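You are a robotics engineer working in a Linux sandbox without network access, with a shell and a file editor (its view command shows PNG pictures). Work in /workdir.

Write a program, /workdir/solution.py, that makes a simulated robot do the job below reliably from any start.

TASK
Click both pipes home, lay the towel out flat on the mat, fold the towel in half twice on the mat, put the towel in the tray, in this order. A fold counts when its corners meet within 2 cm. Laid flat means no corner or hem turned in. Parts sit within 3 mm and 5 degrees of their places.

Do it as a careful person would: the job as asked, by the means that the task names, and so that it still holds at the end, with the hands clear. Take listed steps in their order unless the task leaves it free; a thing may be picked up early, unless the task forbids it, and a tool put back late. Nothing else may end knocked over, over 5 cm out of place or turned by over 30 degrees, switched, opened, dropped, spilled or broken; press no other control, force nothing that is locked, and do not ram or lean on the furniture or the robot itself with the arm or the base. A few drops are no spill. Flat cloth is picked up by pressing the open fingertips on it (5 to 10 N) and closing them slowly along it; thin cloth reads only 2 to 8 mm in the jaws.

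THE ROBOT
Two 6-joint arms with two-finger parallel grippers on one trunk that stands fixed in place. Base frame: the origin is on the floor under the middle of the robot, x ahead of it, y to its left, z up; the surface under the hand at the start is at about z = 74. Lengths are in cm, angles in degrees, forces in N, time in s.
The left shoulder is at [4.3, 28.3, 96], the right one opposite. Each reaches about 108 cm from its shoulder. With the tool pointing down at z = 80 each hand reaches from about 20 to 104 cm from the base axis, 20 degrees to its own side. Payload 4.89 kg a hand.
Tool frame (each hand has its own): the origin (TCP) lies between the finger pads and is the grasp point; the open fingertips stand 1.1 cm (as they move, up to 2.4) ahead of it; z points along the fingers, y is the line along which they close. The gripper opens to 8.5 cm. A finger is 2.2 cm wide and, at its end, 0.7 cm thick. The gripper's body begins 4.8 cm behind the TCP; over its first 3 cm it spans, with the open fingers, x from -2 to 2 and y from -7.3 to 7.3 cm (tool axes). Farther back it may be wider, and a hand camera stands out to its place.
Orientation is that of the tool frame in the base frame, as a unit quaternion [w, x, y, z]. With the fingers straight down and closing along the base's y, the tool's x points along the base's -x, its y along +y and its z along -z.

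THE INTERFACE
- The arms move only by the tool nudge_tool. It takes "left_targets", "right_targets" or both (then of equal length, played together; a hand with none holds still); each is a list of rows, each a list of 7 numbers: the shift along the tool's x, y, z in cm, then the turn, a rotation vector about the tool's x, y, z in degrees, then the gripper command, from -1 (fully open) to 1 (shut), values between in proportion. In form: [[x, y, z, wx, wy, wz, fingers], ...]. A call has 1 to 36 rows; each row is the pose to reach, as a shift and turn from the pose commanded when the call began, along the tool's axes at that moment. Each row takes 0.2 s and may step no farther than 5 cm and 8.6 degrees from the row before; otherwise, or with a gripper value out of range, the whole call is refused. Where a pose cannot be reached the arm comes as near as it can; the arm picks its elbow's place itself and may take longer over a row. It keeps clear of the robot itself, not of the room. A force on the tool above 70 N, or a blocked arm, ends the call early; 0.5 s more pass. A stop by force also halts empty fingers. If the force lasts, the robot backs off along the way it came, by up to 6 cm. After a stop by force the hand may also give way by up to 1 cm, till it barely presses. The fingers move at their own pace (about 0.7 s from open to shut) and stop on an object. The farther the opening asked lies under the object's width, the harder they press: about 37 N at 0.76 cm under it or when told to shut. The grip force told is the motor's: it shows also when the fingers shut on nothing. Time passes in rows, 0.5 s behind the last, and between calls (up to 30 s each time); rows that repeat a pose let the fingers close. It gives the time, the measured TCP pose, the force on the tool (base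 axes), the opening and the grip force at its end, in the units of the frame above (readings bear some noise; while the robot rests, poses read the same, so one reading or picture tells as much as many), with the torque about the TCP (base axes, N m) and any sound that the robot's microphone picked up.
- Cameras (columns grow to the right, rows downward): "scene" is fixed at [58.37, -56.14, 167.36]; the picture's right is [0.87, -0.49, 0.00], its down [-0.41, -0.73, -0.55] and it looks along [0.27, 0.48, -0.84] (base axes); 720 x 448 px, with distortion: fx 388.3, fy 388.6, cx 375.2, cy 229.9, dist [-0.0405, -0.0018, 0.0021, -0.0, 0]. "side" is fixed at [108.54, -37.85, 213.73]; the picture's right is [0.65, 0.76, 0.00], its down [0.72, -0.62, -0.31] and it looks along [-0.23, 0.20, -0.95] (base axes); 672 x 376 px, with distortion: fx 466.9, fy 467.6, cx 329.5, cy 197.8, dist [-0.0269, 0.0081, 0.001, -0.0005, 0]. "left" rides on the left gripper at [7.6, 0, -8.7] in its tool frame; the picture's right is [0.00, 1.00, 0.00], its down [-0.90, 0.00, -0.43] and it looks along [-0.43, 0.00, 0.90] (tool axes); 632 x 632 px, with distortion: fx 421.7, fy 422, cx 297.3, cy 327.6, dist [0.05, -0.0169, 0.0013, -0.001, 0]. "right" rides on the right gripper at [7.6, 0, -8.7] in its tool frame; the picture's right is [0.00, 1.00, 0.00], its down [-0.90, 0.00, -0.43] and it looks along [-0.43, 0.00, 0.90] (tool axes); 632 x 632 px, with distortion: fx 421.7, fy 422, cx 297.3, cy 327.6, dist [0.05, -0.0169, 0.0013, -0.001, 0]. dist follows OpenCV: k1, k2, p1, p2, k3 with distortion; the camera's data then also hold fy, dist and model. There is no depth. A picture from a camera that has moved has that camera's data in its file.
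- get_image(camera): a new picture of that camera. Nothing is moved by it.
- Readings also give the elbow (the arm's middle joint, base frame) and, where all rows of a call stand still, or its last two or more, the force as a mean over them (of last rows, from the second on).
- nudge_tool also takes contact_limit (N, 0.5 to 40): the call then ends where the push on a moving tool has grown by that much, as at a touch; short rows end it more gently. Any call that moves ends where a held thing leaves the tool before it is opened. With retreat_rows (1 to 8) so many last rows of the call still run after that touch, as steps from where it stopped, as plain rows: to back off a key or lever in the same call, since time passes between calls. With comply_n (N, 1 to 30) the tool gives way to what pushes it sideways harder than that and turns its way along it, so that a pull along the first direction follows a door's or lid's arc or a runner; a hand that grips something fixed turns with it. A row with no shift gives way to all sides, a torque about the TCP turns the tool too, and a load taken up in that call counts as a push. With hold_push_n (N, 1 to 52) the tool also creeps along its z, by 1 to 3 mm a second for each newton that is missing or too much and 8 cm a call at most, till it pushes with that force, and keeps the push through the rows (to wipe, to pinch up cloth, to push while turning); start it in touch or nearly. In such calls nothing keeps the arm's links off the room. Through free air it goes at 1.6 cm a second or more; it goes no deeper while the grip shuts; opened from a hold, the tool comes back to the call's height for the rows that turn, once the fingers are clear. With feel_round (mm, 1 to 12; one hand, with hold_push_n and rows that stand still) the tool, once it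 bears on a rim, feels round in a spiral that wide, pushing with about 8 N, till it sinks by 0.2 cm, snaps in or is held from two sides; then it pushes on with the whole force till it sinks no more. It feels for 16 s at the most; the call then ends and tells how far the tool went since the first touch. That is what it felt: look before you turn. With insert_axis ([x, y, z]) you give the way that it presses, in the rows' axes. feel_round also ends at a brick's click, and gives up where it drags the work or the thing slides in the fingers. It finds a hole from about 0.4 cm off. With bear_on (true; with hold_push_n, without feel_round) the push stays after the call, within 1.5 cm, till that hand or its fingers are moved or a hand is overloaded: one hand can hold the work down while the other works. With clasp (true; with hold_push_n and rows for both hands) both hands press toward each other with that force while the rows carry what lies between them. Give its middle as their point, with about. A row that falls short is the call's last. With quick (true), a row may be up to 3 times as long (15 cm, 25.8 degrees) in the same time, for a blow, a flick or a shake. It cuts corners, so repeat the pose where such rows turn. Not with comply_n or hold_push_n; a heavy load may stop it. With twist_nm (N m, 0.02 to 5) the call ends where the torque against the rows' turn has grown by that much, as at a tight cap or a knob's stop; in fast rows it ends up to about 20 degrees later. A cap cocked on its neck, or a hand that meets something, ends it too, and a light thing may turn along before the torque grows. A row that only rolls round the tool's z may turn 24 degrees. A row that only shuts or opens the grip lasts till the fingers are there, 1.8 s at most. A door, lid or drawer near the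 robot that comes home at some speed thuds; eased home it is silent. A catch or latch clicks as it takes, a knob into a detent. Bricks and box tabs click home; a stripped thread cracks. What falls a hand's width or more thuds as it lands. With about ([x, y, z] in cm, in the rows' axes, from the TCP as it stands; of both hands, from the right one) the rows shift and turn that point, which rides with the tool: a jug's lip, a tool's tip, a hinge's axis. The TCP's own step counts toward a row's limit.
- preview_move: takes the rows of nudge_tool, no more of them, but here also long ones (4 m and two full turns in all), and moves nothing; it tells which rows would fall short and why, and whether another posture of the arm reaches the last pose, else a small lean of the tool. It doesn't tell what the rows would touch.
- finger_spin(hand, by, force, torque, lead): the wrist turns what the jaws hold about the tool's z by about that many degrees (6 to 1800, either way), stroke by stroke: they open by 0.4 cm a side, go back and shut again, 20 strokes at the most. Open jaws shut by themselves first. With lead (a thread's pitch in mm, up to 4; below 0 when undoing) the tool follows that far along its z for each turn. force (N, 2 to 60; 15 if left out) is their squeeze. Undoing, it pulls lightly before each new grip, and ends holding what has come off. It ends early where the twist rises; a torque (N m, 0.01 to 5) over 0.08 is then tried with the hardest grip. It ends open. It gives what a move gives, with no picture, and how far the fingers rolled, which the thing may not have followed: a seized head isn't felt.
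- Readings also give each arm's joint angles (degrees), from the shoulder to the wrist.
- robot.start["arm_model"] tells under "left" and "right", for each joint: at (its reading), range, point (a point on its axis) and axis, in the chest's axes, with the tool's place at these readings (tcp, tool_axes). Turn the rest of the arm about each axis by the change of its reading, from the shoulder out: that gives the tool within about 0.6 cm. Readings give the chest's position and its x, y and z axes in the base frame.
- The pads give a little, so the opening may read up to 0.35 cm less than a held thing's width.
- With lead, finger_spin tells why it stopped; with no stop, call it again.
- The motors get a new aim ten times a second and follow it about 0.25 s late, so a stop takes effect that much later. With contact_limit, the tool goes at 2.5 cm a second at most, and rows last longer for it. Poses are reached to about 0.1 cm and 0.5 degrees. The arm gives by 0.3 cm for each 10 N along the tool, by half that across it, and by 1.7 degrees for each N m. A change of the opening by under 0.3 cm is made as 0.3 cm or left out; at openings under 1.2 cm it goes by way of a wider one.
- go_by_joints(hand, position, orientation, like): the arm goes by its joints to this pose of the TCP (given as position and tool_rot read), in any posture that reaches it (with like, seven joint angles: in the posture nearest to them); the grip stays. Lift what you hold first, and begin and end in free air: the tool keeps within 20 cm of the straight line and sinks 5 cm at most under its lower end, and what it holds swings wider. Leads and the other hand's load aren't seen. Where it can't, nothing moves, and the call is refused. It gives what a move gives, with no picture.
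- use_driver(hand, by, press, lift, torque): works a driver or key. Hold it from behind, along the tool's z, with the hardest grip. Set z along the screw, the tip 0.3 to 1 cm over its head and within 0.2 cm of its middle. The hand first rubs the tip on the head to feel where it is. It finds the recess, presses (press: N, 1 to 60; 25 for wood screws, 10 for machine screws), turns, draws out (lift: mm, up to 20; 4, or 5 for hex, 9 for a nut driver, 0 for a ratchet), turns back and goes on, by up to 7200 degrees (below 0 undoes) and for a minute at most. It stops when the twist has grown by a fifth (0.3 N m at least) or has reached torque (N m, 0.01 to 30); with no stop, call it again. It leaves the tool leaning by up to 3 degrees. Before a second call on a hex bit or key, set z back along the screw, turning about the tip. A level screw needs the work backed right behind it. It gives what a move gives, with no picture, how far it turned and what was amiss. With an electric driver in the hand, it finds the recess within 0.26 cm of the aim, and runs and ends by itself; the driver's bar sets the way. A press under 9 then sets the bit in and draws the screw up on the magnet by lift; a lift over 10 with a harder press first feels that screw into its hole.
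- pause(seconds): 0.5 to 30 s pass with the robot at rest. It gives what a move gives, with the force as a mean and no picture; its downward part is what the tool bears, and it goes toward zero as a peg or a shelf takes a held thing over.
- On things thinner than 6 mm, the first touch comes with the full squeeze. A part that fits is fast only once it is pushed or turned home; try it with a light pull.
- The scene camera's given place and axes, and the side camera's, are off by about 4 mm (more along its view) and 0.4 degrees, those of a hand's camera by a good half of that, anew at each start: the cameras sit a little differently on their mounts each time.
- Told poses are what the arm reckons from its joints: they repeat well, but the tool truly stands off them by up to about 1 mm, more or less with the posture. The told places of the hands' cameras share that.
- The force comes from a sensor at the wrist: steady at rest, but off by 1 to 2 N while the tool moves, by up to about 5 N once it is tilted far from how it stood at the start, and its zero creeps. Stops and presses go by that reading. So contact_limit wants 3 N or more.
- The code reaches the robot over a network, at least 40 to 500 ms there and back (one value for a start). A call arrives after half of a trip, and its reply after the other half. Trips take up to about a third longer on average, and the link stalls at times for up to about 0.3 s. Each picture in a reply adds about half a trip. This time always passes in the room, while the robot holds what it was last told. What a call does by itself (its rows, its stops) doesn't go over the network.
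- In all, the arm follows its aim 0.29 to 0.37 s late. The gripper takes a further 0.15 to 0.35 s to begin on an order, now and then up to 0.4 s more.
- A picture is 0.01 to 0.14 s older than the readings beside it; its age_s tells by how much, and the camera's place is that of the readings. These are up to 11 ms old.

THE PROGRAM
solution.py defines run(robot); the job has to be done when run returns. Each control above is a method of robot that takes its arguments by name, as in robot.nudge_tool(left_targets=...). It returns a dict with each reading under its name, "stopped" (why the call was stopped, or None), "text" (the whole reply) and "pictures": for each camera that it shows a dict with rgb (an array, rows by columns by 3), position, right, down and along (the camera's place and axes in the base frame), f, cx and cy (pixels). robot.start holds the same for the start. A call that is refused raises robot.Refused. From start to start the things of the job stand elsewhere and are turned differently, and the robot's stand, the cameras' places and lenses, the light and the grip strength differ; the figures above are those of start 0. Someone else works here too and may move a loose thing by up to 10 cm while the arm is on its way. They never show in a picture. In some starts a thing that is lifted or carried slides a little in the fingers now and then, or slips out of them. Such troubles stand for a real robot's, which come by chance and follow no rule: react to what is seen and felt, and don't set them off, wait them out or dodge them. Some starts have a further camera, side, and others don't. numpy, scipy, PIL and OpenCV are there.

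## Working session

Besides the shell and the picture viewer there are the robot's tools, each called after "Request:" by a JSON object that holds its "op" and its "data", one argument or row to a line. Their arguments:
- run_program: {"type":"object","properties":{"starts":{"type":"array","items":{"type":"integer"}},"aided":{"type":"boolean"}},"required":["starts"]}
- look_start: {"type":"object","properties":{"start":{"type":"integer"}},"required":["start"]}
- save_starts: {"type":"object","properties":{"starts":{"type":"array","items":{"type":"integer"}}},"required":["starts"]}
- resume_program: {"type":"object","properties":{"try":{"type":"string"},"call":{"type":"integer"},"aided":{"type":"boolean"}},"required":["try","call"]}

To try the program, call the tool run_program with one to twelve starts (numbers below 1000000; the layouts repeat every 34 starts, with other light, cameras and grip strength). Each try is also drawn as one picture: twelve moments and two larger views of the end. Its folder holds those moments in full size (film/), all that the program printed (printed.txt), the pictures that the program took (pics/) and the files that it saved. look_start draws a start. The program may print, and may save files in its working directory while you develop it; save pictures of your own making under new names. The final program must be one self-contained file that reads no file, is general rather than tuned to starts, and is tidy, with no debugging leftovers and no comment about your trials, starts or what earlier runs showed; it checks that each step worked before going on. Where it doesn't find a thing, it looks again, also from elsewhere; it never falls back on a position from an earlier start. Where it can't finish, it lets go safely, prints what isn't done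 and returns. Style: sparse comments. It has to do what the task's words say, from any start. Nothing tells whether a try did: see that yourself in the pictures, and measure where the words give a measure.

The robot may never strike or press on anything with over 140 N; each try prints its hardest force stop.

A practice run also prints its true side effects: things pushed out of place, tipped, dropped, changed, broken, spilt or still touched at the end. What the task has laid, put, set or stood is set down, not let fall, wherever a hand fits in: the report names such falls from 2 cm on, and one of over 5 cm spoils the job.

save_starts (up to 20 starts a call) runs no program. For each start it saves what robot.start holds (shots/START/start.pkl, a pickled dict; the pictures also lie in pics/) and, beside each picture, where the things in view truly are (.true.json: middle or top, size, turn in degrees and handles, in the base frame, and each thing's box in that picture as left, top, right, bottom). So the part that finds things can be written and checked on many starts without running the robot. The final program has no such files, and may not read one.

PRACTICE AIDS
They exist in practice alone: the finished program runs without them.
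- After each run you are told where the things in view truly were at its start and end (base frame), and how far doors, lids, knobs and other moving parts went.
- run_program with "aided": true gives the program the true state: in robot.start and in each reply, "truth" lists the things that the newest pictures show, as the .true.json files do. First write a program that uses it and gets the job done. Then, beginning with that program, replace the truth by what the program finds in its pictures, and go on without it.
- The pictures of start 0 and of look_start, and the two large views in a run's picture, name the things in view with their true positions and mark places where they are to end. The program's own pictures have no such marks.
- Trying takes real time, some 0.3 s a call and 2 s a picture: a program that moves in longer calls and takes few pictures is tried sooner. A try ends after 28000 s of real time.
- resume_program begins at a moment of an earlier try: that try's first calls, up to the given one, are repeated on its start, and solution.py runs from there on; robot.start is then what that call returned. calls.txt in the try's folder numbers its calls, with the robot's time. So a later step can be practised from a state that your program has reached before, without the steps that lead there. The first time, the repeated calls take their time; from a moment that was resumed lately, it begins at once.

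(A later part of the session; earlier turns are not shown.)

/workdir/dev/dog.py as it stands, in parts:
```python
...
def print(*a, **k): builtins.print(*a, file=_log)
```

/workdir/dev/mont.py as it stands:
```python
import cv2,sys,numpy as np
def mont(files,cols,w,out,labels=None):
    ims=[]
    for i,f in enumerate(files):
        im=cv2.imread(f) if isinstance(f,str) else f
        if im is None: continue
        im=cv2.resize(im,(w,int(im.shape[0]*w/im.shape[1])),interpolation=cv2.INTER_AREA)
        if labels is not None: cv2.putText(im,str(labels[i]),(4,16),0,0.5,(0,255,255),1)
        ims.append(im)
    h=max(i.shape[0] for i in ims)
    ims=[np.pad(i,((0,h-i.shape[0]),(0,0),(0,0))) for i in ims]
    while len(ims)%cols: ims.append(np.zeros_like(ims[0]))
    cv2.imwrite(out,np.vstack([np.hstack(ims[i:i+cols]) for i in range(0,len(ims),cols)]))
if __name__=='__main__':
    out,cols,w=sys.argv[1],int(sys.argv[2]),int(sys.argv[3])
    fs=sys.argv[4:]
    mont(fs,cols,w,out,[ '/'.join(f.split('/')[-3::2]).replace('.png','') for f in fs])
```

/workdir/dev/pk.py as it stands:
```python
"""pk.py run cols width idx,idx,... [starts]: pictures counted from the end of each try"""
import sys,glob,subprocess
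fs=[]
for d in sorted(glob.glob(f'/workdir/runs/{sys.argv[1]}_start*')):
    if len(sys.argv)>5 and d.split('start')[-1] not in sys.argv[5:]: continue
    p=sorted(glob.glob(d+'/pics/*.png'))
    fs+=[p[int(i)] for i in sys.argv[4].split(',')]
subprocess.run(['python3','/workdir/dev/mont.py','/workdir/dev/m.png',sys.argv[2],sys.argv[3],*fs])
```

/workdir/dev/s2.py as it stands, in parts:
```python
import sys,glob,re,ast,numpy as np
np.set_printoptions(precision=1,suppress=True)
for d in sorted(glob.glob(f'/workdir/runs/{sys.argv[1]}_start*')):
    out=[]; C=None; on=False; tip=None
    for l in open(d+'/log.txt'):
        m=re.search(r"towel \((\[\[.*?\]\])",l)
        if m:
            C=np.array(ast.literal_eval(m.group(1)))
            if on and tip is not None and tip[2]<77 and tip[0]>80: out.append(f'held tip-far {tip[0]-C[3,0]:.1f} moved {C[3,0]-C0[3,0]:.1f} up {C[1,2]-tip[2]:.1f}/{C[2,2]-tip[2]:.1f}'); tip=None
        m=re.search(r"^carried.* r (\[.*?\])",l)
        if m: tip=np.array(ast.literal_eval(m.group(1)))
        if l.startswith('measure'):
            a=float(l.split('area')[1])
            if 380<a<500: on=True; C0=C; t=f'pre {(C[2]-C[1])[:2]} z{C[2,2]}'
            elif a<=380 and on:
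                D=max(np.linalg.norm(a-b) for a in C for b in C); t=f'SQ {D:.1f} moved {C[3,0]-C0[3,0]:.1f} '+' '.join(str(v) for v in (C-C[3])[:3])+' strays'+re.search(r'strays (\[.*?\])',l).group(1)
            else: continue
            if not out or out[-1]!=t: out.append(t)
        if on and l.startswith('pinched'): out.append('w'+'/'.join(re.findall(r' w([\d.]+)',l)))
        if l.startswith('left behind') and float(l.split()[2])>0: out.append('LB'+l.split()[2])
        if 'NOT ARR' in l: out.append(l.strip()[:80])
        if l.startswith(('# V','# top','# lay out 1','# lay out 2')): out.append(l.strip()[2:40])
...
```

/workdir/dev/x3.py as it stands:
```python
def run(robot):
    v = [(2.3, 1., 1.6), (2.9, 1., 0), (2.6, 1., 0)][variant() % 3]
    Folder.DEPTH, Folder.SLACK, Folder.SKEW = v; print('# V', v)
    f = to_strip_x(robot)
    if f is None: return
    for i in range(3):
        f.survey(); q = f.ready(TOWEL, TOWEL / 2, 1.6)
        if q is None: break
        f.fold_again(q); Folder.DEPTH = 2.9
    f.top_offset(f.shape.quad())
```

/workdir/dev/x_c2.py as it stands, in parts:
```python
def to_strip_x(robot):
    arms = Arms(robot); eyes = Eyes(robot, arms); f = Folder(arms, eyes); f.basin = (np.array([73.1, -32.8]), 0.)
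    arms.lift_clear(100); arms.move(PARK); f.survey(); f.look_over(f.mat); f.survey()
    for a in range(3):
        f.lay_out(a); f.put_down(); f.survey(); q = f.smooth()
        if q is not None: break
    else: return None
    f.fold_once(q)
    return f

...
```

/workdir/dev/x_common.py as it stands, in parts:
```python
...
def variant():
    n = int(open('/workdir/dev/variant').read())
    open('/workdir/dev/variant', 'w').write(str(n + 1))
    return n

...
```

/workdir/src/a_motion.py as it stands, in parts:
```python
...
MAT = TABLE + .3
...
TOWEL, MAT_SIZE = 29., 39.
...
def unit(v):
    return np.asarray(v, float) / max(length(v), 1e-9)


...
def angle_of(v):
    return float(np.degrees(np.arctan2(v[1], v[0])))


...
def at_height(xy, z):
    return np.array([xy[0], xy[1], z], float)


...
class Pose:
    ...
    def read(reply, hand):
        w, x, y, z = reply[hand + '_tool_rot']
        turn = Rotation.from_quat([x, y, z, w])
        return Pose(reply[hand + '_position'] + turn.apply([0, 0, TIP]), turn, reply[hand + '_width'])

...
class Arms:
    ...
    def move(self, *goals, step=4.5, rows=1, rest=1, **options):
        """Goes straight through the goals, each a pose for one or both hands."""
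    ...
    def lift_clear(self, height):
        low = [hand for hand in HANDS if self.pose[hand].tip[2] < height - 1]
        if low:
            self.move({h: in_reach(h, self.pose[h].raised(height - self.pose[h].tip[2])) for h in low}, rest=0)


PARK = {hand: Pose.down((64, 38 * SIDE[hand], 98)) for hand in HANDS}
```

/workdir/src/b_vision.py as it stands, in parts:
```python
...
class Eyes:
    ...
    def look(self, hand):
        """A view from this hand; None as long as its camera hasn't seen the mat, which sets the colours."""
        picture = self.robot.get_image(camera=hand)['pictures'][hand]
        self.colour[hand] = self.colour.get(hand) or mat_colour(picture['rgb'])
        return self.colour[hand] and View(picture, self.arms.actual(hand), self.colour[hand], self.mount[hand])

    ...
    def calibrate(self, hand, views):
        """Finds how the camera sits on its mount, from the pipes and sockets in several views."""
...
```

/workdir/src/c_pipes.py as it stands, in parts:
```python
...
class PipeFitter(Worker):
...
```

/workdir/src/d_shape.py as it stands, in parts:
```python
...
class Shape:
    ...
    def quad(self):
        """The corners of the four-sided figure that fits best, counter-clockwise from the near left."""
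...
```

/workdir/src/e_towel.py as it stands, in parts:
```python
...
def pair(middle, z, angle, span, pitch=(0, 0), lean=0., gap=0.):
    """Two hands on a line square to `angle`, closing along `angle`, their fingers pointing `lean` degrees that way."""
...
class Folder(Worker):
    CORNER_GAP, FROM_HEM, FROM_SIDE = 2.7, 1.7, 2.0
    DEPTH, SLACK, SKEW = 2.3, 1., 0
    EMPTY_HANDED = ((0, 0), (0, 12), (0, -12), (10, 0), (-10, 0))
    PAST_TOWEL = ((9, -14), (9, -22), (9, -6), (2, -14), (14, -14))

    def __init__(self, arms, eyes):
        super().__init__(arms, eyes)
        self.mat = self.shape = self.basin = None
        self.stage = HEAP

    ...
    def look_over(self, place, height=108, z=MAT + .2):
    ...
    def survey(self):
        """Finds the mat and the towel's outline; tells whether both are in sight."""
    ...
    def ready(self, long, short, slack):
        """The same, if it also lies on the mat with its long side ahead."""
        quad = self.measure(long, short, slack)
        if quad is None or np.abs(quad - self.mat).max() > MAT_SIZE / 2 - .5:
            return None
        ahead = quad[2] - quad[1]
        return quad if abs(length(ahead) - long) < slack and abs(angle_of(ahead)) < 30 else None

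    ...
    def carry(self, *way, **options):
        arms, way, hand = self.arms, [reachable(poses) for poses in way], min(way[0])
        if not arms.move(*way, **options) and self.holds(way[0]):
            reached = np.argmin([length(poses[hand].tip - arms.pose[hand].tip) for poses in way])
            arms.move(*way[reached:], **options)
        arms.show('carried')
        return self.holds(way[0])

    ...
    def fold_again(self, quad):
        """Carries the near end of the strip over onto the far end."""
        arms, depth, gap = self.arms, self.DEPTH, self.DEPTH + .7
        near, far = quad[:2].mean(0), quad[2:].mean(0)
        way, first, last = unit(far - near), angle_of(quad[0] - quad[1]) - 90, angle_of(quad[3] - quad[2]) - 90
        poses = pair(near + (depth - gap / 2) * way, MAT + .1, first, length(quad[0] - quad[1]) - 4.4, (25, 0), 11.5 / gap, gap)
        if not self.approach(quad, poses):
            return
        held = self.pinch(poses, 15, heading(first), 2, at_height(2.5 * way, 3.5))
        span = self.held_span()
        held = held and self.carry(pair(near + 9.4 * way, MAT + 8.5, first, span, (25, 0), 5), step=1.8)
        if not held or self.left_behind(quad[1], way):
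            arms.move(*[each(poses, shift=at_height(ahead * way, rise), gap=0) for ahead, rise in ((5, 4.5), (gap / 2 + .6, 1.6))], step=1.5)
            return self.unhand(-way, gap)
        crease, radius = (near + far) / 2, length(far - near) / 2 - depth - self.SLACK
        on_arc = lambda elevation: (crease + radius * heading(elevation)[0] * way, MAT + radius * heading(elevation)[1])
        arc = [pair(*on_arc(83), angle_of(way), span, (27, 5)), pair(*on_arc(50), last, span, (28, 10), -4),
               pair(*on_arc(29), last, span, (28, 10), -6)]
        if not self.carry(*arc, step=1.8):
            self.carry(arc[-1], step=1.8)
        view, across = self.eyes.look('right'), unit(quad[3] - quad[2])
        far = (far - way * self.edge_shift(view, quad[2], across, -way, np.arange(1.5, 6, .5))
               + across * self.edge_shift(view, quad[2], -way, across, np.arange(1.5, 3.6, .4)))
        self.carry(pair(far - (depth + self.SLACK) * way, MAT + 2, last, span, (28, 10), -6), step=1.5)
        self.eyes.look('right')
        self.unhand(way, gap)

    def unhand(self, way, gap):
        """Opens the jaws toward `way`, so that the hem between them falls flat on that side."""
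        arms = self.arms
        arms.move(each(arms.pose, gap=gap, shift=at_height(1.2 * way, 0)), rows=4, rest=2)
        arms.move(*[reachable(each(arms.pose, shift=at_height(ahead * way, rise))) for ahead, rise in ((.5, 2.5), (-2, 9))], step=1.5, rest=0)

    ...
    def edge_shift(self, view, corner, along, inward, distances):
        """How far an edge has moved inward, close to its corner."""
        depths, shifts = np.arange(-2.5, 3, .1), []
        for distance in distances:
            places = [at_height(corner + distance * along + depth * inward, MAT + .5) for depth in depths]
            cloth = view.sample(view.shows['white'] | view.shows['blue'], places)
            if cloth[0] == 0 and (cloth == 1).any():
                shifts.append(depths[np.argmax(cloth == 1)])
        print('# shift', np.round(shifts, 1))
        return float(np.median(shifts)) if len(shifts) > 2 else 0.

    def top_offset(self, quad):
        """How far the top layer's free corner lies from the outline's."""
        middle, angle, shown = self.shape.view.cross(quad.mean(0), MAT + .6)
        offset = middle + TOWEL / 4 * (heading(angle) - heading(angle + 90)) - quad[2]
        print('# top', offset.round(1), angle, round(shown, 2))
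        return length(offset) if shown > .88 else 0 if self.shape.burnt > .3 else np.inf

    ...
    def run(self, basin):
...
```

```bash
cd /workdir; for s in 114 119 121 116 120; do echo "== $s"; awk '/^measure/{a=$NF; if (a>380 && a<500) on=1} on' runs/078_start$s/log.txt | grep -E "^measure|TRUTH.*towel|^pinched|^carried|shift" | sed -E "s/, 'top'.*//; s/ F\[[^]]*\]//g; s/diag.*//" | cut -c1-170; done
```

```text
== 114
measure [[61.9, 6.8], [62.3, -7.7], [91.5, -7.9], [91.6, 6.6]] sides [14.5 29.1 14.4 29.7] 
pinched t 151.8 | l [66.75, 4.5, 77.77] w0.2 | r [67.09, -5.73, 77.32] w0.28  
carried t 153.6 | l [71.39, 4.63, 82.87] w0.2 | r [71.66, -5.58, 82.77] w0.28  
      TRUTH 153.6 towel ([[91.3, -7.4, 75.2], [71.6, -6.4, 84.5], [71.6, -6.6, 83.8], [91.3, -7.2, 74.5]]
carried t 157.2 | l [86.57, 4.6, 79.77] w0.2 | r [86.48, -5.68, 79.71] w0.28  
      TRUTH 157.2 towel ([[91.3, -7.4, 75.2], [86.7, -6.8, 81.2], [86.5, -6.9, 80.6], [91.3, -7.2, 74.5]]
# shift [0.4 0.5 0.5 0.5 0.6 0.6 0.6 0.7 0.6]
# shift [0.4 0.4 0.3 0.3 0.3 0.3]
carried t 159.0 | l [87.4, 4.95, 76.36] w0.2 | r [87.3, -5.35, 76.37] w0.28  
      TRUTH 159.0 towel ([[91.2, -7.5, 75.2], [87.5, -6.4, 77.9], [87.3, -6.5, 77.2], [91.2, -7.3, 74.5]]
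      TRUTH 167.2 towel ([[91.2, -7.4, 75.0], [91.3, -6.2, 75.1], [90.4, -6.0, 75.2], [91.1, -7.2, 74.4]]
measure [[76.2, 7.0], [76.8, -7.7], [91.2, -7.2], [90.8, 8.0]] sides [14.7 14.5 15.2 14.6] 
== 119
measure [[61.8, 7.3], [62.0, -7.3], [91.6, -7.5], [91.3, 7.2]] sides [14.6 29.7 14.6 29.5] 
pinched t 172.9 | l [66.67, 4.8, 77.68] w0.2 | r [66.72, -5.41, 77.22] w0.23  
carried t 175.1 | l [71.14, 5.13, 82.79] w0.2 | r [71.38, -5.23, 82.84] w0.23  
      TRUTH 175.1 towel ([[91.2, -7.4, 75.3], [71.3, -7.0, 84.4], [71.2, -6.6, 84.2], [91.0, -7.2, 75.0]]
carried t 179.1 | l [86.28, 5.06, 79.81] w0.2 | r [86.61, -5.29, 79.74] w0.23  
      TRUTH 179.1 towel ([[91.2, -7.4, 75.2], [86.8, -7.3, 80.9], [86.7, -6.8, 80.8], [91.0, -7.2, 74.9]]
# shift [0.4 0.4 0.4 0.4 0.4 0.4 0.4 0.4 0.4]
# shift [-0.2 -0.2 -0.2 -0.2 -0.2 -0.2]
carried t 181.4 | l [87.31, 4.88, 76.42] w0.2 | r [87.62, -5.55, 76.32] w0.23  
      TRUTH 181.4 towel ([[91.1, -7.5, 75.2], [87.8, -7.5, 77.5], [87.7, -7.1, 77.4], [90.9, -7.2, 75.0]]
      TRUTH 190.4 towel ([[91.3, -7.5, 74.7], [92.2, -7.6, 74.8], [90.8, -6.0, 75.2], [91.0, -7.2, 74.5]]
measure [[77.9, 7.8], [77.3, -7.0], [92.8, -7.3], [92.5, 7.3]] sides [14.8 15.5 14.6 14.6] 
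== 121
measure [[62.3, 6.5], [62.5, -8.2], [92.1, -8.2], [92.1, 6.5]] sides [14.6 29.6 14.6 29.8] 
pinched t 176.0 | l [67.19, 3.99, 77.59] w0.24 | r [67.31, -6.2, 77.28] w0.27  
carried t 177.8 | l [71.81, 4.29, 82.84] w0.24 | r [71.8, -5.92, 82.83] w0.27  
      TRUTH 177.8 towel ([[91.9, -8.1, 75.2], [71.7, -7.3, 84.3], [71.7, -6.1, 84.0], [91.8, -7.9, 74.9]]
carried t 181.6 | l [87.17, 4.31, 79.71] w0.24 | r [87.01, -5.93, 79.81] w0.27  
      TRUTH 181.6 towel ([[91.9, -8.2, 75.2], [87.1, -7.5, 81.1], [87.1, -6.3, 80.9], [91.8, -8.0, 74.8]]
# shift [0.2 0.2 0.2 0.2 0.2 0.2 0.2 0.2 0.2]
# shift [-0.1 -0.2 -0.2 -0.2 -0.1 -0.2]
carried t 183.7 | l [88.4, 4.11, 76.3] w0.24 | r [88.26, -6.1, 76.4] w0.27  
      TRUTH 183.7 towel ([[92.0, -8.2, 74.8], [88.4, -7.7, 77.7], [88.4, -6.5, 77.5], [91.8, -8.0, 74.4]]
      TRUTH 192.1 towel ([[91.9, -8.2, 74.9], [93.6, -7.2, 74.4], [92.1, -6.4, 75.1], [91.8, -8.0, 74.5]]
measure [[78.3, 6.8], [77.9, -8.2], [93.4, -8.2], [93.1, 6.4]] sides [15.  15.4 14.7 14.8] 
== 116
measure [[62.3, 6.6], [62.8, -8.1], [92.4, -8.1], [92.3, 6.6]] sides [14.8 29.6 14.7 29.9] 
pinched t 187.7 | l [67.03, 4.39, 77.69] w0.23 | r [67.37, -6.04, 77.34] w0.23  
carried t 189.8 | l [71.77, 4.49, 82.77] w0.23 | r [72.17, -6.0, 82.7] w0.23  
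      TRUTH 189.8 towel ([[91.7, -7.6, 75.3], [72.1, -6.8, 84.5], [72.1, -7.1, 83.8], [91.6, -7.4, 74.4]]
carried t 193.9 | l [87.49, 4.54, 79.94] w0.23 | r [87.6, -5.95, 79.92] w0.23  
      TRUTH 193.9 towel ([[91.7, -7.6, 75.3], [87.8, -7.0, 81.5], [87.7, -7.2, 80.8], [91.6, -7.4, 74.4]]
# shift [0.7 0.7 0.8 0.8 0.8 0.8 0.8 0.8 0.8]
# shift [0.6 0.5 0.5 0.5 0.5 0.5]
carried t 196.3 | l [88.18, 5.03, 76.29] w0.23 | r [88.28, -5.45, 76.35] w0.23  
      TRUTH 196.3 towel ([[91.6, -7.6, 75.4], [88.5, -6.5, 77.9], [88.3, -6.8, 77.2], [91.7, -7.3, 74.4]]
      TRUTH 205.3 towel ([[91.8, -7.7, 74.9], [93.7, -7.5, 74.4], [93.1, -7.5, 74.9], [91.7, -7.4, 74.4]]
measure [[78.5, 6.8], [78.7, -8.3], [94.0, -7.7], [94.5, 6.9]] sides [15.1 15.3 14.6 16. ] 
== 120
measure [[62.5, 6.2], [63.0, -8.3], [92.1, -8.3], [92.2, 6.2]] sides [14.5 29.1 14.5 29.7] 
pinched t 171.0 | l [67.17, 3.97, 77.62] w0.16 | r [67.48, -6.32, 77.26] w0.27  
carried t 173.1 | l [72.01, 4.06, 82.82] w0.16 | r [72.26, -6.23, 82.76] w0.27  
      TRUTH 173.1 towel ([[92.4, -8.1, 75.5], [72.2, -7.9, 84.3], [72.1, -7.3, 83.8], [92.3, -7.8, 75.2]]
carried t 176.9 | l [87.44, 4.15, 79.84] w0.16 | r [87.31, -6.32, 79.83] w0.27  
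      TRUTH 176.9 towel ([[92.6, -8.0, 75.5], [87.5, -8.2, 81.0], [87.3, -7.4, 80.7], [92.5, -7.8, 75.2]]
# shift [-0.6 -0.6 -0.5 -0.5 -0.4 -0.4 -0.3 -0.3 -0.3]
# shift [-0.1 -0.2 -0.2 -0.3 -0.3 -0.3]
carried t 178.9 | l [89.25, 3.89, 76.33] w0.16 | r [89.15, -6.49, 76.28] w0.27  
      TRUTH 178.9 towel ([[92.5, -8.0, 75.6], [89.3, -8.4, 77.4], [89.1, -7.6, 77.2], [92.5, -7.8, 75.3]]
      TRUTH 187.5 towel ([[92.6, -8.1, 75.2], [92.4, -8.2, 75.3], [91.3, -7.9, 75.9], [92.6, -7.9, 74.9]]
measure [[77.2, 5.7], [77.9, -9.3], [92.3, -8.3], [91.6, 6.3]] sides [15.  14.4 14.6 14.4] 
```

```bash
cd /workdir; python3 - <<'E'
import glob,cv2,numpy as np
ims=[]
for s in (113,115,119,121,120,122,114,116):
    p=sorted(glob.glob(f'runs/078_start{s}/pics/*.png'))[-1]
    im=cv2.imread(p)[170:470,140:460]; im=cv2.resize(im,None,fx=1.25,fy=1.25,interpolation=cv2.INTER_CUBIC)
    cv2.putText(im,str(s),(5,20),0,.7,(0,255,255),2); ims.append(im)
cv2.imwrite('dev/m.png',np.vstack([np.hstack(ims[:4]),np.hstack(ims[4:])]))
E
```

```text
(no output)
```

View /workdir/dev/m.png

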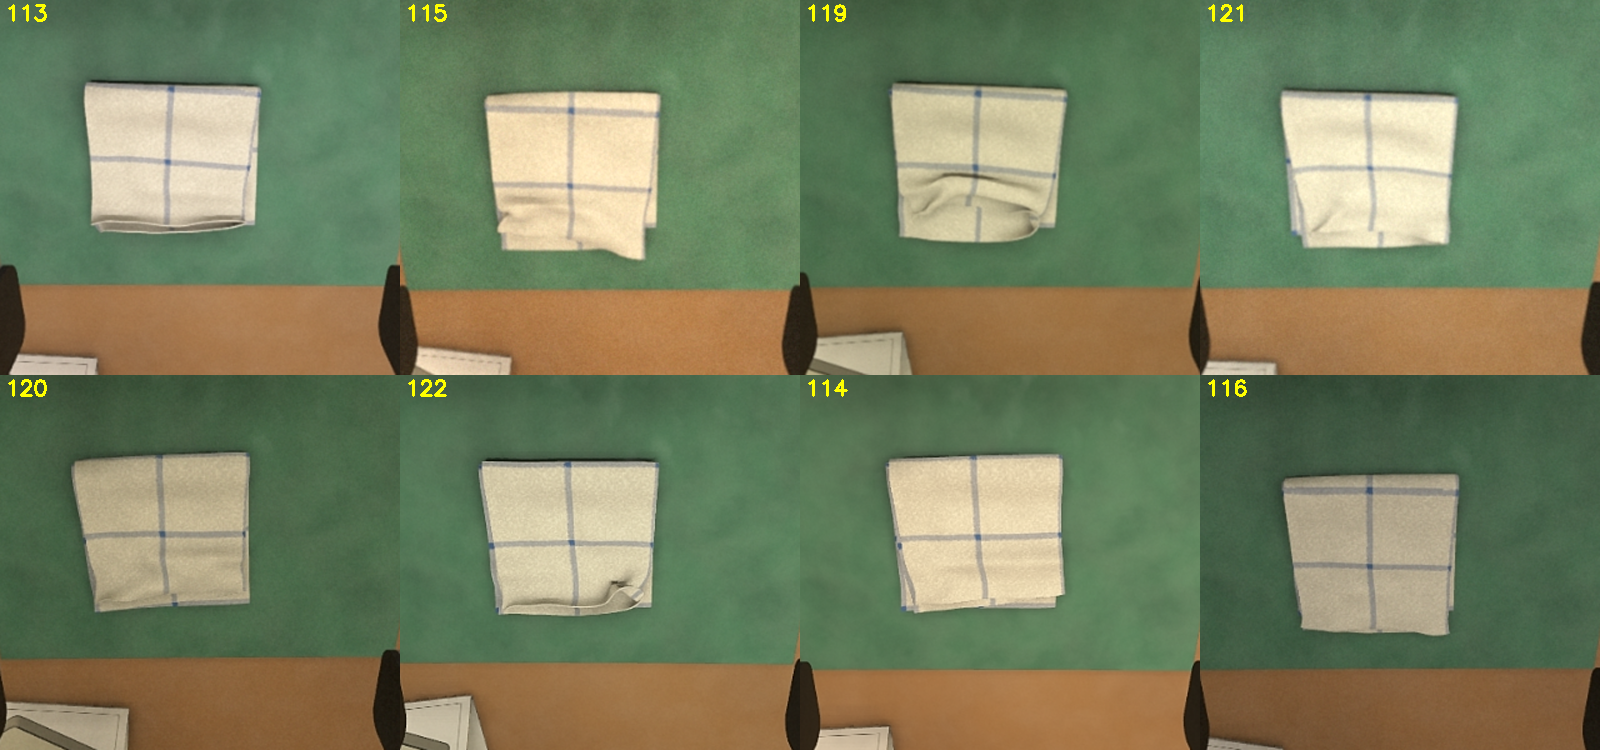

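```bash
cd /workdir; cp -r src /tmp/src_078; python3 - <<'E'
import re
p='src/e_towel.py'; s=open(p).read()
a=s.index("        crease, radius = (near + far) / 2"); b=s.index("    def unhand(")
s=s[:a]+'''        across, back = unit(quad[3] - quad[2]), 6.
        short_of = lambda distance, rise: pair(far - distance * way, MAT + rise, last, span, (28, 10), -6)
        self.carry(pair(far - 15 * way, MAT + 8.5, angle_of(way), span, (27, 5)), short_of(10, 5.5), short_of(back + 1.5, 3),
                   short_of(back, self.RISE), step=1.5)
        for looks_left in (2, 1, 0):
            view, beside = self.eyes.look('right'), np.arange(1.5, 5, .4)
            hem = quad[2] - way * self.edge_shift(view, quad[2], across, -way, beside)
            side = self.edge_shift(view, hem, -way, across, np.arange(1, 3, .3))
            excess = -self.edge_shift(view, hem - self.LOWER * way, across, way, beside)
            print('# excess', round(excess, 2), 'side', round(side, 2), 'back', round(back, 2))
            if excess < .15 or not looks_left:
                break
            back -= 2 * excess
            far = quad[2:].mean(0) + (side - .3) * across
            self.carry(short_of(back, self.RISE), step=1.)
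        self.unhand(way, self.OPEN)

'''+s[b:]
s=s.replace("DEPTH, SLACK, SKEW = 2.3, 1., 0","DEPTH, SKEW, RISE, LOWER, OPEN = 2.6, 0, 2., 14.7, 3")
s=s.replace("shift=at_height(1.2 * way, 0)), rows=4","shift=at_height((gap / 2 - .3) * way, 0)), rows=4")
s=s.replace("depths, shifts = np.arange(-2.5, 3, .1), []","depths, shifts = np.arange(-3.5, 3, .05), []")
s=s.replace("""            if cloth[0] == 0 and (cloth == 1).any():
                shifts.append(depths[np.argmax(cloth == 1)])""","""            first = np.argmax(cloth == 1)
            if first > 3 and cloth[first - 3] == 0:
                shifts.append(depths[first])""")
open(p,'w').write(s)
p='dev/x_c2.py'; s=open(p).read()
s=s.replace("    arms.lift_clear(100); arms.move(PARK); f.survey(); f.look_over(f.mat); f.survey()\n    for a in range(3):","    arms.lift_clear(100); arms.move(PARK); pf = PipeFitter(arms, eyes); so, lo, _ = pf.survey(); pf.calibrate(np.mean(so + lo, 0)); f.survey()\n    for a in range(3):")
open(p,'w').write(s)
open('dev/x3.py','w').write('''def run(robot):
    v = [(2.6, 2., 3), (2.6, 1.6, 2)][variant() % 2]
    Folder.DEPTH, Folder.RISE, Folder.OPEN = v; print('# V', v)
    f = to_strip_x(robot)
    if f is None: return
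    for i in range(3):
        f.survey(); q = f.ready(TOWEL, TOWEL / 2, 1.6)
        if q is None: break
        f.fold_again(q); Folder.DEPTH = 2.9
    f.top_offset(f.shape.quad())
''')
open('dev/s2.py','w').write('''import sys,glob,re,ast,numpy as np
np.set_printoptions(precision=1,suppress=True,floatmode='fixed')
for d in sorted(glob.glob(f'/workdir/runs/{sys.argv[1]}_start*')):
    out=[]; C=None; on=False; tip=None
    for l in open(d+'/log.txt'):
        m=re.search(r"towel \\((\\[\\[.*?\\]\\])",l)
        if m: C=np.array(ast.literal_eval(m.group(1)))
        if l.startswith('measure') and C is not None:
            a=float(l.split('area')[1]); q=np.array(ast.literal_eval(l[8:l.index(' sides')]))
            if 380<a<500: on=True; C0=C; t=f'pre {(C[2]-C[1])[:2]}'
            elif a<=380 and on:
                D=max(np.linalg.norm(a-b) for a in C for b in C); t=f'SQ {D:.1f} L {C[3,0]-q[1,0]:.1f} '+' '.join(str(v) for v in (C-C[3])[:3])+' st'+re.search(r'strays (\\[.*?\\])',l).group(1)
            else: continue
            if not out or out[-1]!=t: out.append(t)
        if on and l.startswith('pinched'): out.append('w'+'/'.join(re.findall(r' w([\\d.]+)',l)))
        if l.startswith('left behind') and float(l.split()[2])>0: out.append('LB'+l.split()[2])
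        if l.startswith('# excess'): out.append('e'+l.split()[2]+'@'+l.split()[6])
        if 'NOT ARR' in l: out.append(l.strip()[:80])
        if l.startswith(('# V','# top','# lay out 1','# lay out 2')): out.append(l.strip()[2:40])
    print(d[-3:],*out)
''')
E
sed -n '/def fold_again/,/def left_behind/p' src/e_towel.py; dev/mk.sh 1500 src/[a-y]_*.py dev/hook.py dev/x_common.py dev/x_c2.py dev/x3.py
```

```text
    def fold_again(self, quad):
        """Carries the near end of the strip over onto the far end."""
        arms, depth, gap = self.arms, self.DEPTH, self.DEPTH + .7
        near, far = quad[:2].mean(0), quad[2:].mean(0)
        way, first, last = unit(far - near), angle_of(quad[0] - quad[1]) - 90, angle_of(quad[3] - quad[2]) - 90
        poses = pair(near + (depth - gap / 2) * way, MAT + .1, first, length(quad[0] - quad[1]) - 4.4, (25, 0), 11.5 / gap, gap)
        if not self.approach(quad, poses):
            return
        held = self.pinch(poses, 15, heading(first), 2, at_height(2.5 * way, 3.5))
        span = self.held_span()
        held = held and self.carry(pair(near + 9.4 * way, MAT + 8.5, first, span, (25, 0), 5), step=1.8)
        if not held or self.left_behind(quad[1], way):
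            arms.move(*[each(poses, shift=at_height(ahead * way, rise), gap=0) for ahead, rise in ((5, 4.5), (gap / 2 + .6, 1.6))], step=1.5)
            return self.unhand(-way, gap)
        across, back = unit(quad[3] - quad[2]), 6.
        short_of = lambda distance, rise: pair(far - distance * way, MAT + rise, last, span, (28, 10), -6)
        self.carry(pair(far - 15 * way, MAT + 8.5, angle_of(way), span, (27, 5)), short_of(10, 5.5), short_of(back + 1.5, 3),
                   short_of(back, self.RISE), step=1.5)
        for looks_left in (2, 1, 0):
            view, beside = self.eyes.look('right'), np.arange(1.5, 5, .4)
            hem = quad[2] - way * self.edge_shift(view, quad[2], across, -way, beside)
            side = self.edge_shift(view, hem, -way, across, np.arange(1, 3, .3))
            excess = -self.edge_shift(view, hem - self.LOWER * way, across, way, beside)
            print('# excess', round(excess, 2), 'side', round(side, 2), 'back', round(back, 2))
            if excess < .15 or not looks_left:
                break
            back -= 2 * excess
            far = quad[2:].mean(0) + (side - .3) * across
            self.carry(short_of(back, self.RISE), step=1.)
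        self.unhand(way, self.OPEN)

    def unhand(self, way, gap):
        """Opens the jaws toward `way`, so that the hem between them falls flat on that side."""
        arms = self.arms
        arms.move(each(arms.pose, gap=gap, shift=at_height((gap / 2 - .3) * way, 0)), rows=4, rest=2)
        arms.move(*[reachable(each(arms.pose, shift=at_height(ahead * way, rise))) for ahead, rise in ((.5, 2.5), (-2, 9))], step=1.5, rest=0)

    def left_behind(self, corner, way):
```

Request:
{"op": "run_program", "data": {
  "starts": [112,113,114,115,116,117,118,119,120,121,122,123],
  "aided": true
}}

```text
start 112: the program ran to its end; ended at 191 s after 91 calls; force stops 0; side effects: none; picture: runs/079_start112/film.png
truly, at the start (base frame, cm): overflow pipe middle [95.1, -25.3, 76.6], turned -178.0 degrees; overflow pipe middle [95.3, -32.3, 76.6], turned -178.0 degrees; towel middle [77.6, 34.7, 75.7], its own corners [[74.4, 43.0, 74.1], [81.9, 38.4, 74.1], [79.9, 20.9, 74.5], [66.4, 36.3, 74.2]], 32% lying open; mat top [79.0, 1.7, 74.3], turned -90.0 degrees; wet tray top [73.1, -32.8, 74.4], turned -90.0 degrees; tray middle [76.0, -32.8, 75.4], turned -90.0 degrees; pipe holder middle [95.2, -28.8, 74.8], turned -88.0 degrees
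truly, at the end (base frame, cm): overflow pipe middle [95.1, -25.3, 76.6], turned -178.0 degrees; overflow pipe middle [95.3, -32.3, 76.6], turned -178.0 degrees; towel middle [87.2, -0.2, 74.8], its own corners [[94.6, -7.3, 75.1], [93.4, -7.4, 74.9], [92.9, -6.7, 75.6], [94.9, -7.1, 74.6]], 27% lying open; mat top [79.0, 1.7, 74.3], turned -90.0 degrees; wet tray top [73.1, -32.8, 74.4], turned -90.0 degrees

start 113: the program ran to its end; ended at 180 s after 99 calls; force stops 0; side effects: none; picture: runs/079_start113/film.png
truly, at the start (base frame, cm): overflow pipe middle [95.5, -29.3, 76.6], turned -178.0 degrees; overflow pipe middle [95.7, -36.3, 76.6], turned -178.0 degrees; towel middle [77.6, 34.7, 75.7], its own corners [[74.4, 43.0, 74.1], [81.9, 38.4, 74.1], [79.9, 20.9, 74.5], [66.4, 36.3, 74.2]], 32% lying open; mat top [79.0, 1.7, 74.3], turned -90.0 degrees; wet tray top [73.1, -32.8, 74.4], turned -90.0 degrees; tray middle [76.0, -32.8, 75.4], turned -90.0 degrees; pipe holder middle [95.6, -32.8, 74.8], turned -88.0 degrees
truly, at the end (base frame, cm): overflow pipe middle [95.5, -29.3, 76.6], turned -178.0 degrees; overflow pipe middle [95.7, -36.3, 76.6], turned -178.0 degrees; towel middle [86.3, -0.9, 74.8], its own corners [[93.6, -8.5, 75.1], [92.6, -8.1, 75.0], [91.3, -7.6, 75.0], [93.8, -8.2, 74.8]], 27% lying open; mat top [79.0, 1.7, 74.3], turned -90.0 degrees; wet tray top [73.1, -32.8, 74.4], turned -90.0 degrees

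start 114: the program ran to its end; ended at 217 s after 112 calls; force stops 0; side effects: none; picture: runs/079_start114/film.png
truly, at the start (base frame, cm): overflow pipe middle [97.0, -29.5, 76.6], turned 169.0 degrees; overflow pipe middle [95.6, -36.4, 76.6], turned 169.0 degrees; towel middle [77.6, 34.7, 75.7], its own corners [[74.4, 43.0, 74.1], [81.9, 38.4, 74.1], [79.9, 20.9, 74.5], [66.4, 36.4, 74.2]], 32% lying open; mat top [79.0, 1.7, 74.3], turned -90.0 degrees; wet tray top [73.2, -32.8, 74.4], turned -90.0 degrees; tray middle [76.0, -32.8, 75.4], turned -90.0 degrees
truly, at the end (base frame, cm): overflow pipe middle [97.0, -29.5, 76.6], turned 169.0 degrees; overflow pipe middle [95.6, -36.4, 76.6], turned 169.0 degrees; towel middle [76.8, 0.7, 74.5], its own corners [[90.7, -7.6, 75.3], [61.8, -5.3, 74.4], [61.6, -4.0, 74.4], [90.8, -7.3, 74.7]], 50% lying open; mat top [79.0, 1.7, 74.3], turned -90.0 degrees; wet tray top [73.2, -32.8, 74.4], turned -90.0 degrees; tray middle [76.0, -32.8, 75.4], turned -90.0 degrees; pipe holder middle [96.3, -33.0, 74.8], turned -101.0 degrees

start 115: the program ran to its end; ended at 172 s after 89 calls; force stops 0; side effects: none; picture: runs/079_start115/film.png
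truly, at the start (base frame, cm): overflow pipe middle [95.4, -29.6, 76.6], turned 176.0 degrees; overflow pipe middle [94.9, -36.5, 76.6], turned 176.0 degrees; towel middle [77.6, 34.7, 75.7], its own corners [[74.4, 43.0, 74.1], [81.9, 38.4, 74.1], [79.9, 20.9, 74.5], [66.4, 36.4, 74.2]], 32% lying open; mat top [79.0, 1.7, 74.3], turned -90.0 degrees; wet tray top [73.2, -32.8, 74.4], turned -90.0 degrees; tray middle [76.0, -32.8, 75.4], turned -90.0 degrees
truly, at the end (base frame, cm): overflow pipe middle [95.4, -29.6, 76.6], turned 176.0 degrees; overflow pipe middle [94.9, -36.5, 76.6], turned 176.0 degrees; towel middle [85.6, -1.1, 74.8], its own corners [[91.9, -8.3, 74.6], [92.8, -8.6, 74.6], [92.4, -8.3, 75.3], [91.7, -8.1, 74.4]], 27% lying open; mat top [79.0, 1.7, 74.3], turned -90.0 degrees; wet tray top [73.2, -32.8, 74.4], turned -90.0 degrees

start 116: the program crashed; ended at 0 s after 0 calls; force stops 0; side effects: none; picture: runs/079_start116/film.png
truly, at the start (base frame, cm): overflow pipe middle [96.2, -23.7, 76.6], turned 178.0 degrees; overflow pipe middle [96.0, -30.7, 76.6], turned 178.0 degrees; towel middle [77.6, 34.7, 75.7], its own corners [[74.4, 43.0, 74.1], [81.9, 38.4, 74.1], [79.9, 20.9, 74.5], [66.4, 36.3, 74.2]], 32% lying open; mat top [79.0, 1.7, 74.3], turned -90.0 degrees; wet tray top [73.1, -32.8, 74.4], turned -90.0 degrees
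truly, at the end (base frame, cm): overflow pipe middle [96.2, -23.7, 76.6], turned 178.0 degrees; overflow pipe middle [96.0, -30.7, 76.6], turned 178.0 degrees; towel middle [77.6, 34.7, 75.7], its own corners [[74.4, 43.0, 74.1], [81.9, 38.4, 74.1], [79.9, 20.9, 74.5], [66.4, 36.3, 74.2]], 32% lying open; mat top [79.0, 1.7, 74.3], turned -90.0 degrees; wet tray top [73.1, -32.8, 74.4], turned -90.0 degrees
Traceback (most recent call last):
  File "solution.py", line 1494, in run
    v = [(2.6, 2., 3), (2.6, 1.6, 2)][variant() % 2]
                                      ~~~~~~~^^
  File "solution.py", line 1320, in variant
    n = int(open('/workdir/dev/variant').read())
ValueError: invalid literal for int() with base 10: ''

start 117: the program ran to its end; ended at 207 s after 102 calls; force stops 0; side effects: none; picture: runs/079_start117/film.png
truly, at the start (base frame, cm): overflow pipe middle [97.0, -29.0, 76.6], turned 174.0 degrees; overflow pipe middle [96.2, -36.0, 76.6], turned 174.0 degrees; towel middle [77.6, 34.7, 75.7], its own corners [[74.4, 43.0, 74.1], [81.9, 38.4, 74.1], [79.9, 20.9, 74.5], [66.4, 36.4, 74.2]], 32% lying open; mat top [79.0, 1.7, 74.3], turned -90.0 degrees; wet tray top [73.2, -32.8, 74.4], turned -90.0 degrees; tray middle [76.0, -32.8, 75.4], turned -90.0 degrees
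truly, at the end (base frame, cm): overflow pipe middle [97.0, -29.0, 76.6], turned 174.0 degrees; overflow pipe middle [96.2, -36.0, 76.6], turned 174.0 degrees; towel middle [89.6, -1.4, 74.8], its own corners [[97.1, -9.0, 75.2], [95.1, -8.8, 74.9], [93.9, -8.4, 75.4], [97.2, -8.8, 74.7]], 27% lying open; mat top [79.0, 1.7, 74.3], turned -90.0 degrees; wet tray top [73.2, -32.8, 74.4], turned -90.0 degrees; leaflet middle [110.9, -22.9, 87.3], turned -90.0 degrees

start 118: the program ran to its end; ended at 170 s after 86 calls; force stops 0; side effects: none; picture: runs/079_start118/film.png
truly, at the start (base frame, cm): overflow pipe middle [96.6, -27.7, 76.6], turned 171.0 degrees; overflow pipe middle [95.5, -34.6, 76.6], turned 171.0 degrees; towel middle [77.6, 34.7, 75.7], its own corners [[74.4, 43.0, 74.1], [81.9, 38.4, 74.1], [79.9, 20.9, 74.5], [66.4, 36.3, 74.2]], 32% lying open; mat top [79.0, 1.7, 74.3], turned -90.0 degrees; wet tray top [73.1, -32.8, 74.4], turned -90.0 degrees
truly, at the end (base frame, cm): overflow pipe middle [96.6, -27.7, 76.6], turned 171.0 degrees; overflow pipe middle [95.5, -34.6, 76.6], turned 171.0 degrees; towel middle [77.7, -0.6, 74.6], its own corners [[92.1, -7.6, 75.3], [64.2, -7.6, 76.1], [63.3, -6.4, 74.9], [92.3, -7.3, 75.0]], 48% lying open; mat top [79.0, 1.7, 74.3], turned -90.0 degrees; wet tray top [73.1, -32.8, 74.4], turned -90.0 degrees

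start 119: the program ran to its end; ended at 276 s after 132 calls; force stops 0; side effects: none; picture: runs/079_start119/film.png
truly, at the start (base frame, cm): overflow pipe middle [96.2, -29.9, 76.6], turned 172.0 degrees; overflow pipe middle [95.2, -36.9, 76.6], turned 172.0 degrees; towel middle [77.6, 34.7, 75.7], its own corners [[74.4, 43.0, 74.1], [81.9, 38.4, 74.1], [79.9, 20.9, 74.5], [66.4, 36.3, 74.2]], 32% lying open; mat top [79.0, 1.7, 74.3], turned -90.0 degrees; wet tray top [73.1, -32.8, 74.4], turned -90.0 degrees; tray middle [76.0, -32.8, 75.4], turned -90.0 degrees; pipe holder middle [95.7, -33.4, 74.8], turned -98.0 degrees
truly, at the end (base frame, cm): overflow pipe middle [96.2, -29.9, 76.6], turned 172.0 degrees; overflow pipe middle [95.2, -36.9, 76.6], turned 172.0 degrees; towel middle [79.4, 1.4, 74.5], its own corners [[90.6, 16.0, 74.4], [91.9, -10.7, 74.8], [65.2, -12.4, 74.4], [64.7, 16.2, 74.5]], 89% lying open; mat top [79.0, 1.7, 74.3], turned -90.0 degrees; wet tray top [73.1, -32.8, 74.4], turned -90.0 degrees

start 120: the program ran to its end; ended at 179 s after 92 calls; force stops 0; side effects: none; picture: runs/079_start120/film.png
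truly, at the start (base frame, cm): overflow pipe middle [97.2, -28.2, 76.6], turned 176.0 degrees; overflow pipe middle [96.7, -35.2, 76.6], turned 176.0 degrees; towel middle [77.6, 34.7, 75.7], its own corners [[74.4, 43.0, 74.1], [81.9, 38.4, 74.1], [79.9, 20.9, 74.5], [66.4, 36.3, 74.2]], 32% lying open; mat top [79.0, 1.7, 74.3], turned -90.0 degrees; wet tray top [73.1, -32.8, 74.4], turned -90.0 degrees
truly, at the end (base frame, cm): overflow pipe middle [97.2, -28.2, 76.6], turned 176.0 degrees; overflow pipe middle [96.7, -35.2, 76.6], turned 176.0 degrees; towel middle [89.1, -1.6, 74.8], its own corners [[97.2, -8.5, 75.3], [95.1, -8.4, 74.9], [94.7, -7.9, 75.3], [97.1, -8.2, 74.9]], 27% lying open; mat top [79.0, 1.7, 74.3], turned -90.0 degrees; wet tray top [73.1, -32.8, 74.4], turned -90.0 degrees; leaflet middle [112.6, -27.4, 87.3], turned -95.0 degrees; pipe holder middle [97.0, -31.7, 74.8], turned -94.0 degrees

start 121: the program ran to its end; ended at 188 s after 90 calls; force stops 0; side effects: none; picture: runs/079_start121/film.png
truly, at the start (base frame, cm): overflow pipe middle [94.8, -23.2, 76.6], turned -174.0 degrees; overflow pipe middle [95.6, -30.2, 76.6], turned -174.0 degrees; towel middle [77.6, 34.7, 75.7], its own corners [[74.4, 43.0, 74.1], [81.9, 38.4, 74.1], [79.9, 20.9, 74.5], [66.4, 36.3, 74.2]], 32% lying open; mat top [79.0, 1.7, 74.3], turned -90.0 degrees; wet tray top [73.1, -32.8, 74.4], turned -90.0 degrees
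truly, at the end (base frame, cm): overflow pipe middle [94.8, -23.2, 76.6], turned -174.0 degrees; overflow pipe middle [95.6, -30.2, 76.6], turned -174.0 degrees; towel middle [88.4, -1.1, 74.8], its own corners [[96.7, -8.5, 75.4], [94.0, -8.0, 74.9], [93.4, -6.8, 75.7], [96.5, -8.2, 75.0]], 28% lying open; mat top [79.0, 1.7, 74.3], turned -90.0 degrees; wet tray top [73.1, -32.8, 74.4], turned -90.0 degrees; pipe holder middle [95.2, -26.7, 74.8], turned -84.0 degrees

start 122: the program ran to its end; ended at 194 s after 102 calls; force stops 0; side effects: none; picture: runs/079_start122/film.png
truly, at the start (base frame, cm): overflow pipe middle [95.2, -25.3, 76.6], turned -160.0 degrees; overflow pipe middle [97.6, -31.9, 76.6], turned -160.0 degrees; towel middle [77.6, 34.7, 75.7], its own corners [[74.4, 43.0, 74.1], [81.9, 38.4, 74.1], [79.9, 20.9, 74.5], [66.4, 36.3, 74.2]], 32% lying open; mat top [79.0, 1.7, 74.3], turned -90.0 degrees; wet tray top [73.1, -32.8, 74.4], turned -90.0 degrees; tray middle [76.0, -32.8, 75.4], turned -90.0 degrees; pipe holder middle [96.4, -28.6, 74.8], turned -70.0 degrees
truly, at the end (base frame, cm): overflow pipe middle [95.2, -25.3, 76.6], turned -160.0 degrees; overflow pipe middle [97.6, -31.9, 76.6], turned -160.0 degrees; towel middle [91.4, -1.7, 74.8], its own corners [[99.6, -8.6, 75.0], [97.4, -8.4, 74.9], [96.8, -7.7, 76.0], [99.5, -8.3, 74.5]], 27% lying open; mat top [79.0, 1.7, 74.3], turned -90.0 degrees; wet tray top [73.1, -32.8, 74.4], turned -90.0 degrees; pipe holder middle [96.4, -28.6, 74.8], turned -70.0 degrees

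start 123: the program ran to its end; ended at 205 s after 88 calls; force stops 0; side effects: none; picture: runs/079_start123/film.png
truly, at the start (base frame, cm): overflow pipe middle [96.7, -26.7, 76.6], turned 170.0 degrees; overflow pipe middle [95.5, -33.6, 76.6], turned 170.0 degrees; towel middle [77.6, 34.7, 75.7], its own corners [[74.4, 43.0, 74.1], [81.9, 38.4, 74.1], [79.9, 20.9, 74.5], [66.4, 36.3, 74.2]], 32% lying open; mat top [79.0, 1.7, 74.3], turned -90.0 degrees; wet tray top [73.1, -32.8, 74.4], turned -90.0 degrees; tray middle [76.0, -32.8, 75.4], turned -90.0 degrees; pipe holder middle [96.1, -30.2, 74.8], turned -100.0 degrees
truly, at the end (base frame, cm): overflow pipe middle [96.7, -26.7, 76.6], turned 170.0 degrees; overflow pipe middle [95.5, -33.6, 76.6], turned 170.0 degrees; towel middle [87.6, -0.7, 74.8], its own corners [[95.9, -8.1, 75.4], [93.2, -7.6, 75.0], [92.2, -6.7, 76.1], [95.9, -7.9, 75.2]], 28% lying open; mat top [79.0, 1.7, 74.3], turned -90.0 degrees; wet tray top [73.1, -32.8, 74.4], turned -90.0 degrees
```

```bash
cd /workdir; python3 dev/s2.py 079; python3 dev/pk.py 079 4 400 -4,-3,-2,-1 112 122 121
```

```text
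112 V (2.6, 2.0, 3) pre [-0.3  0.1] w0.29/0.29 e1.05@6.0 e0.95@3.9 e0.95@2.0 SQ 2.3 L 14.7 [-0.3 -0.2  0.5] [-1.5 -0.3  0.3] [-2.0  0.4  1.0] st[0.3 0.2] top [-1.4 -0.5] -2 1.0
113 V (2.6, 2.0, 3) pre [-0.1  0.2] w0.37/0.31 e0.85@6.0 e0.6@4.3 e0.45@3.1 SQ 2.6 L 14.8 [-0.2 -0.3  0.3] [-1.2  0.1  0.2] [-2.5  0.6  0.2] st[0.4 0.2] top [-1.5  0. ] -2 1.0
114 V (2.6, 1.6, 2) pre [0.0 0.4] w0.24/0.2 LB80.0 pre [-0.2  1.1] w0.36/0.2 LB14.0 pre [-0.2  1.7] w1.12/0.15 LB15.0 top [-7.6  0.8] -4 1.0
115 V (2.6, 2.0, 3) pre [-0.4  0.3] w0.2/0.27 e1.85@6.0 e0.13@2.3 SQ 1.2 L 13.6 [ 0.2 -0.2  0.2] [ 1.1 -0.5  0.2] [ 0.7 -0.2  0.9] st[0.7 0.1] top [ 0.1 -0.3] -4 1.0
116
117 V (2.6, 1.6, 2) pre [-0.1  0.3] w0.19/0.24 e1.65@6.0 e1.6@2.7 e-0.0@-0.5 SQ 3.4 L 15.1 [-0.1 -0.2  0.5] [-2.1  0.0  0.2] [-3.3  0.4  0.7] st[0.3 0.4] top [-2.2 -0.3] -6 1.0
118 V (2.6, 1.6, 2) pre [0.1 0.2] w0.28/0.21 LB34.0 pre [-0.9  1.2] top [-14.6  -0.2] 0 1.0
119 V (2.6, 2.0, 3) lay out 1 pairs 2 area 775 lay out 2 pairs 3 area 784
120 V (2.6, 1.6, 2) pre [-0.4  0.2] w0.24/0.27 e1.4@6.0 e1.4@3.2 e-0.0@0.4 SQ 2.6 L 14.9 [ 0.1 -0.3  0.4] [-2.0 -0.2  0.0] [-2.4  0.3  0.4] st[0.3 0.4] top [-2.3 -0.6] -2 1.0
121 V (2.6, 2.0, 3) pre [-0.5  0.2] w0.17/0.24 e2.4@6.0 e-2.27@1.2 SQ 3.7 L 15.5 [ 0.2 -0.3  0.4] [-2.5  0.2 -0.1] [-3.1  1.4  0.7] st[0.2 0.2] top [-3.2  0.1] -2 0.99
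122 V (2.6, 2.0, 3) pre [-0.5  0.1] w0.16/0.28 e2.1@6.0 e1.75@1.8 e-0.0@-1.7 SQ 3.1 L 15.2 [ 0.1 -0.3  0.5] [-2.1 -0.1  0.4] [-2.7  0.6  1.5] st[0.2 0.4] top [-2.7 -1. ] -4 0.88
123 V (2.6, 1.6, 2) pre [-0.5  0.2] w0.25/0.25 e2.05@6.0 e-1.8@1.9 SQ 4.0 L 15.6 [ 0.0 -0.2  0.2] [-2.7  0.3 -0.2] [-3.7  1.2  0.9] st[0.3 0.4] top [-3.1  0.1] -2 0.97
```

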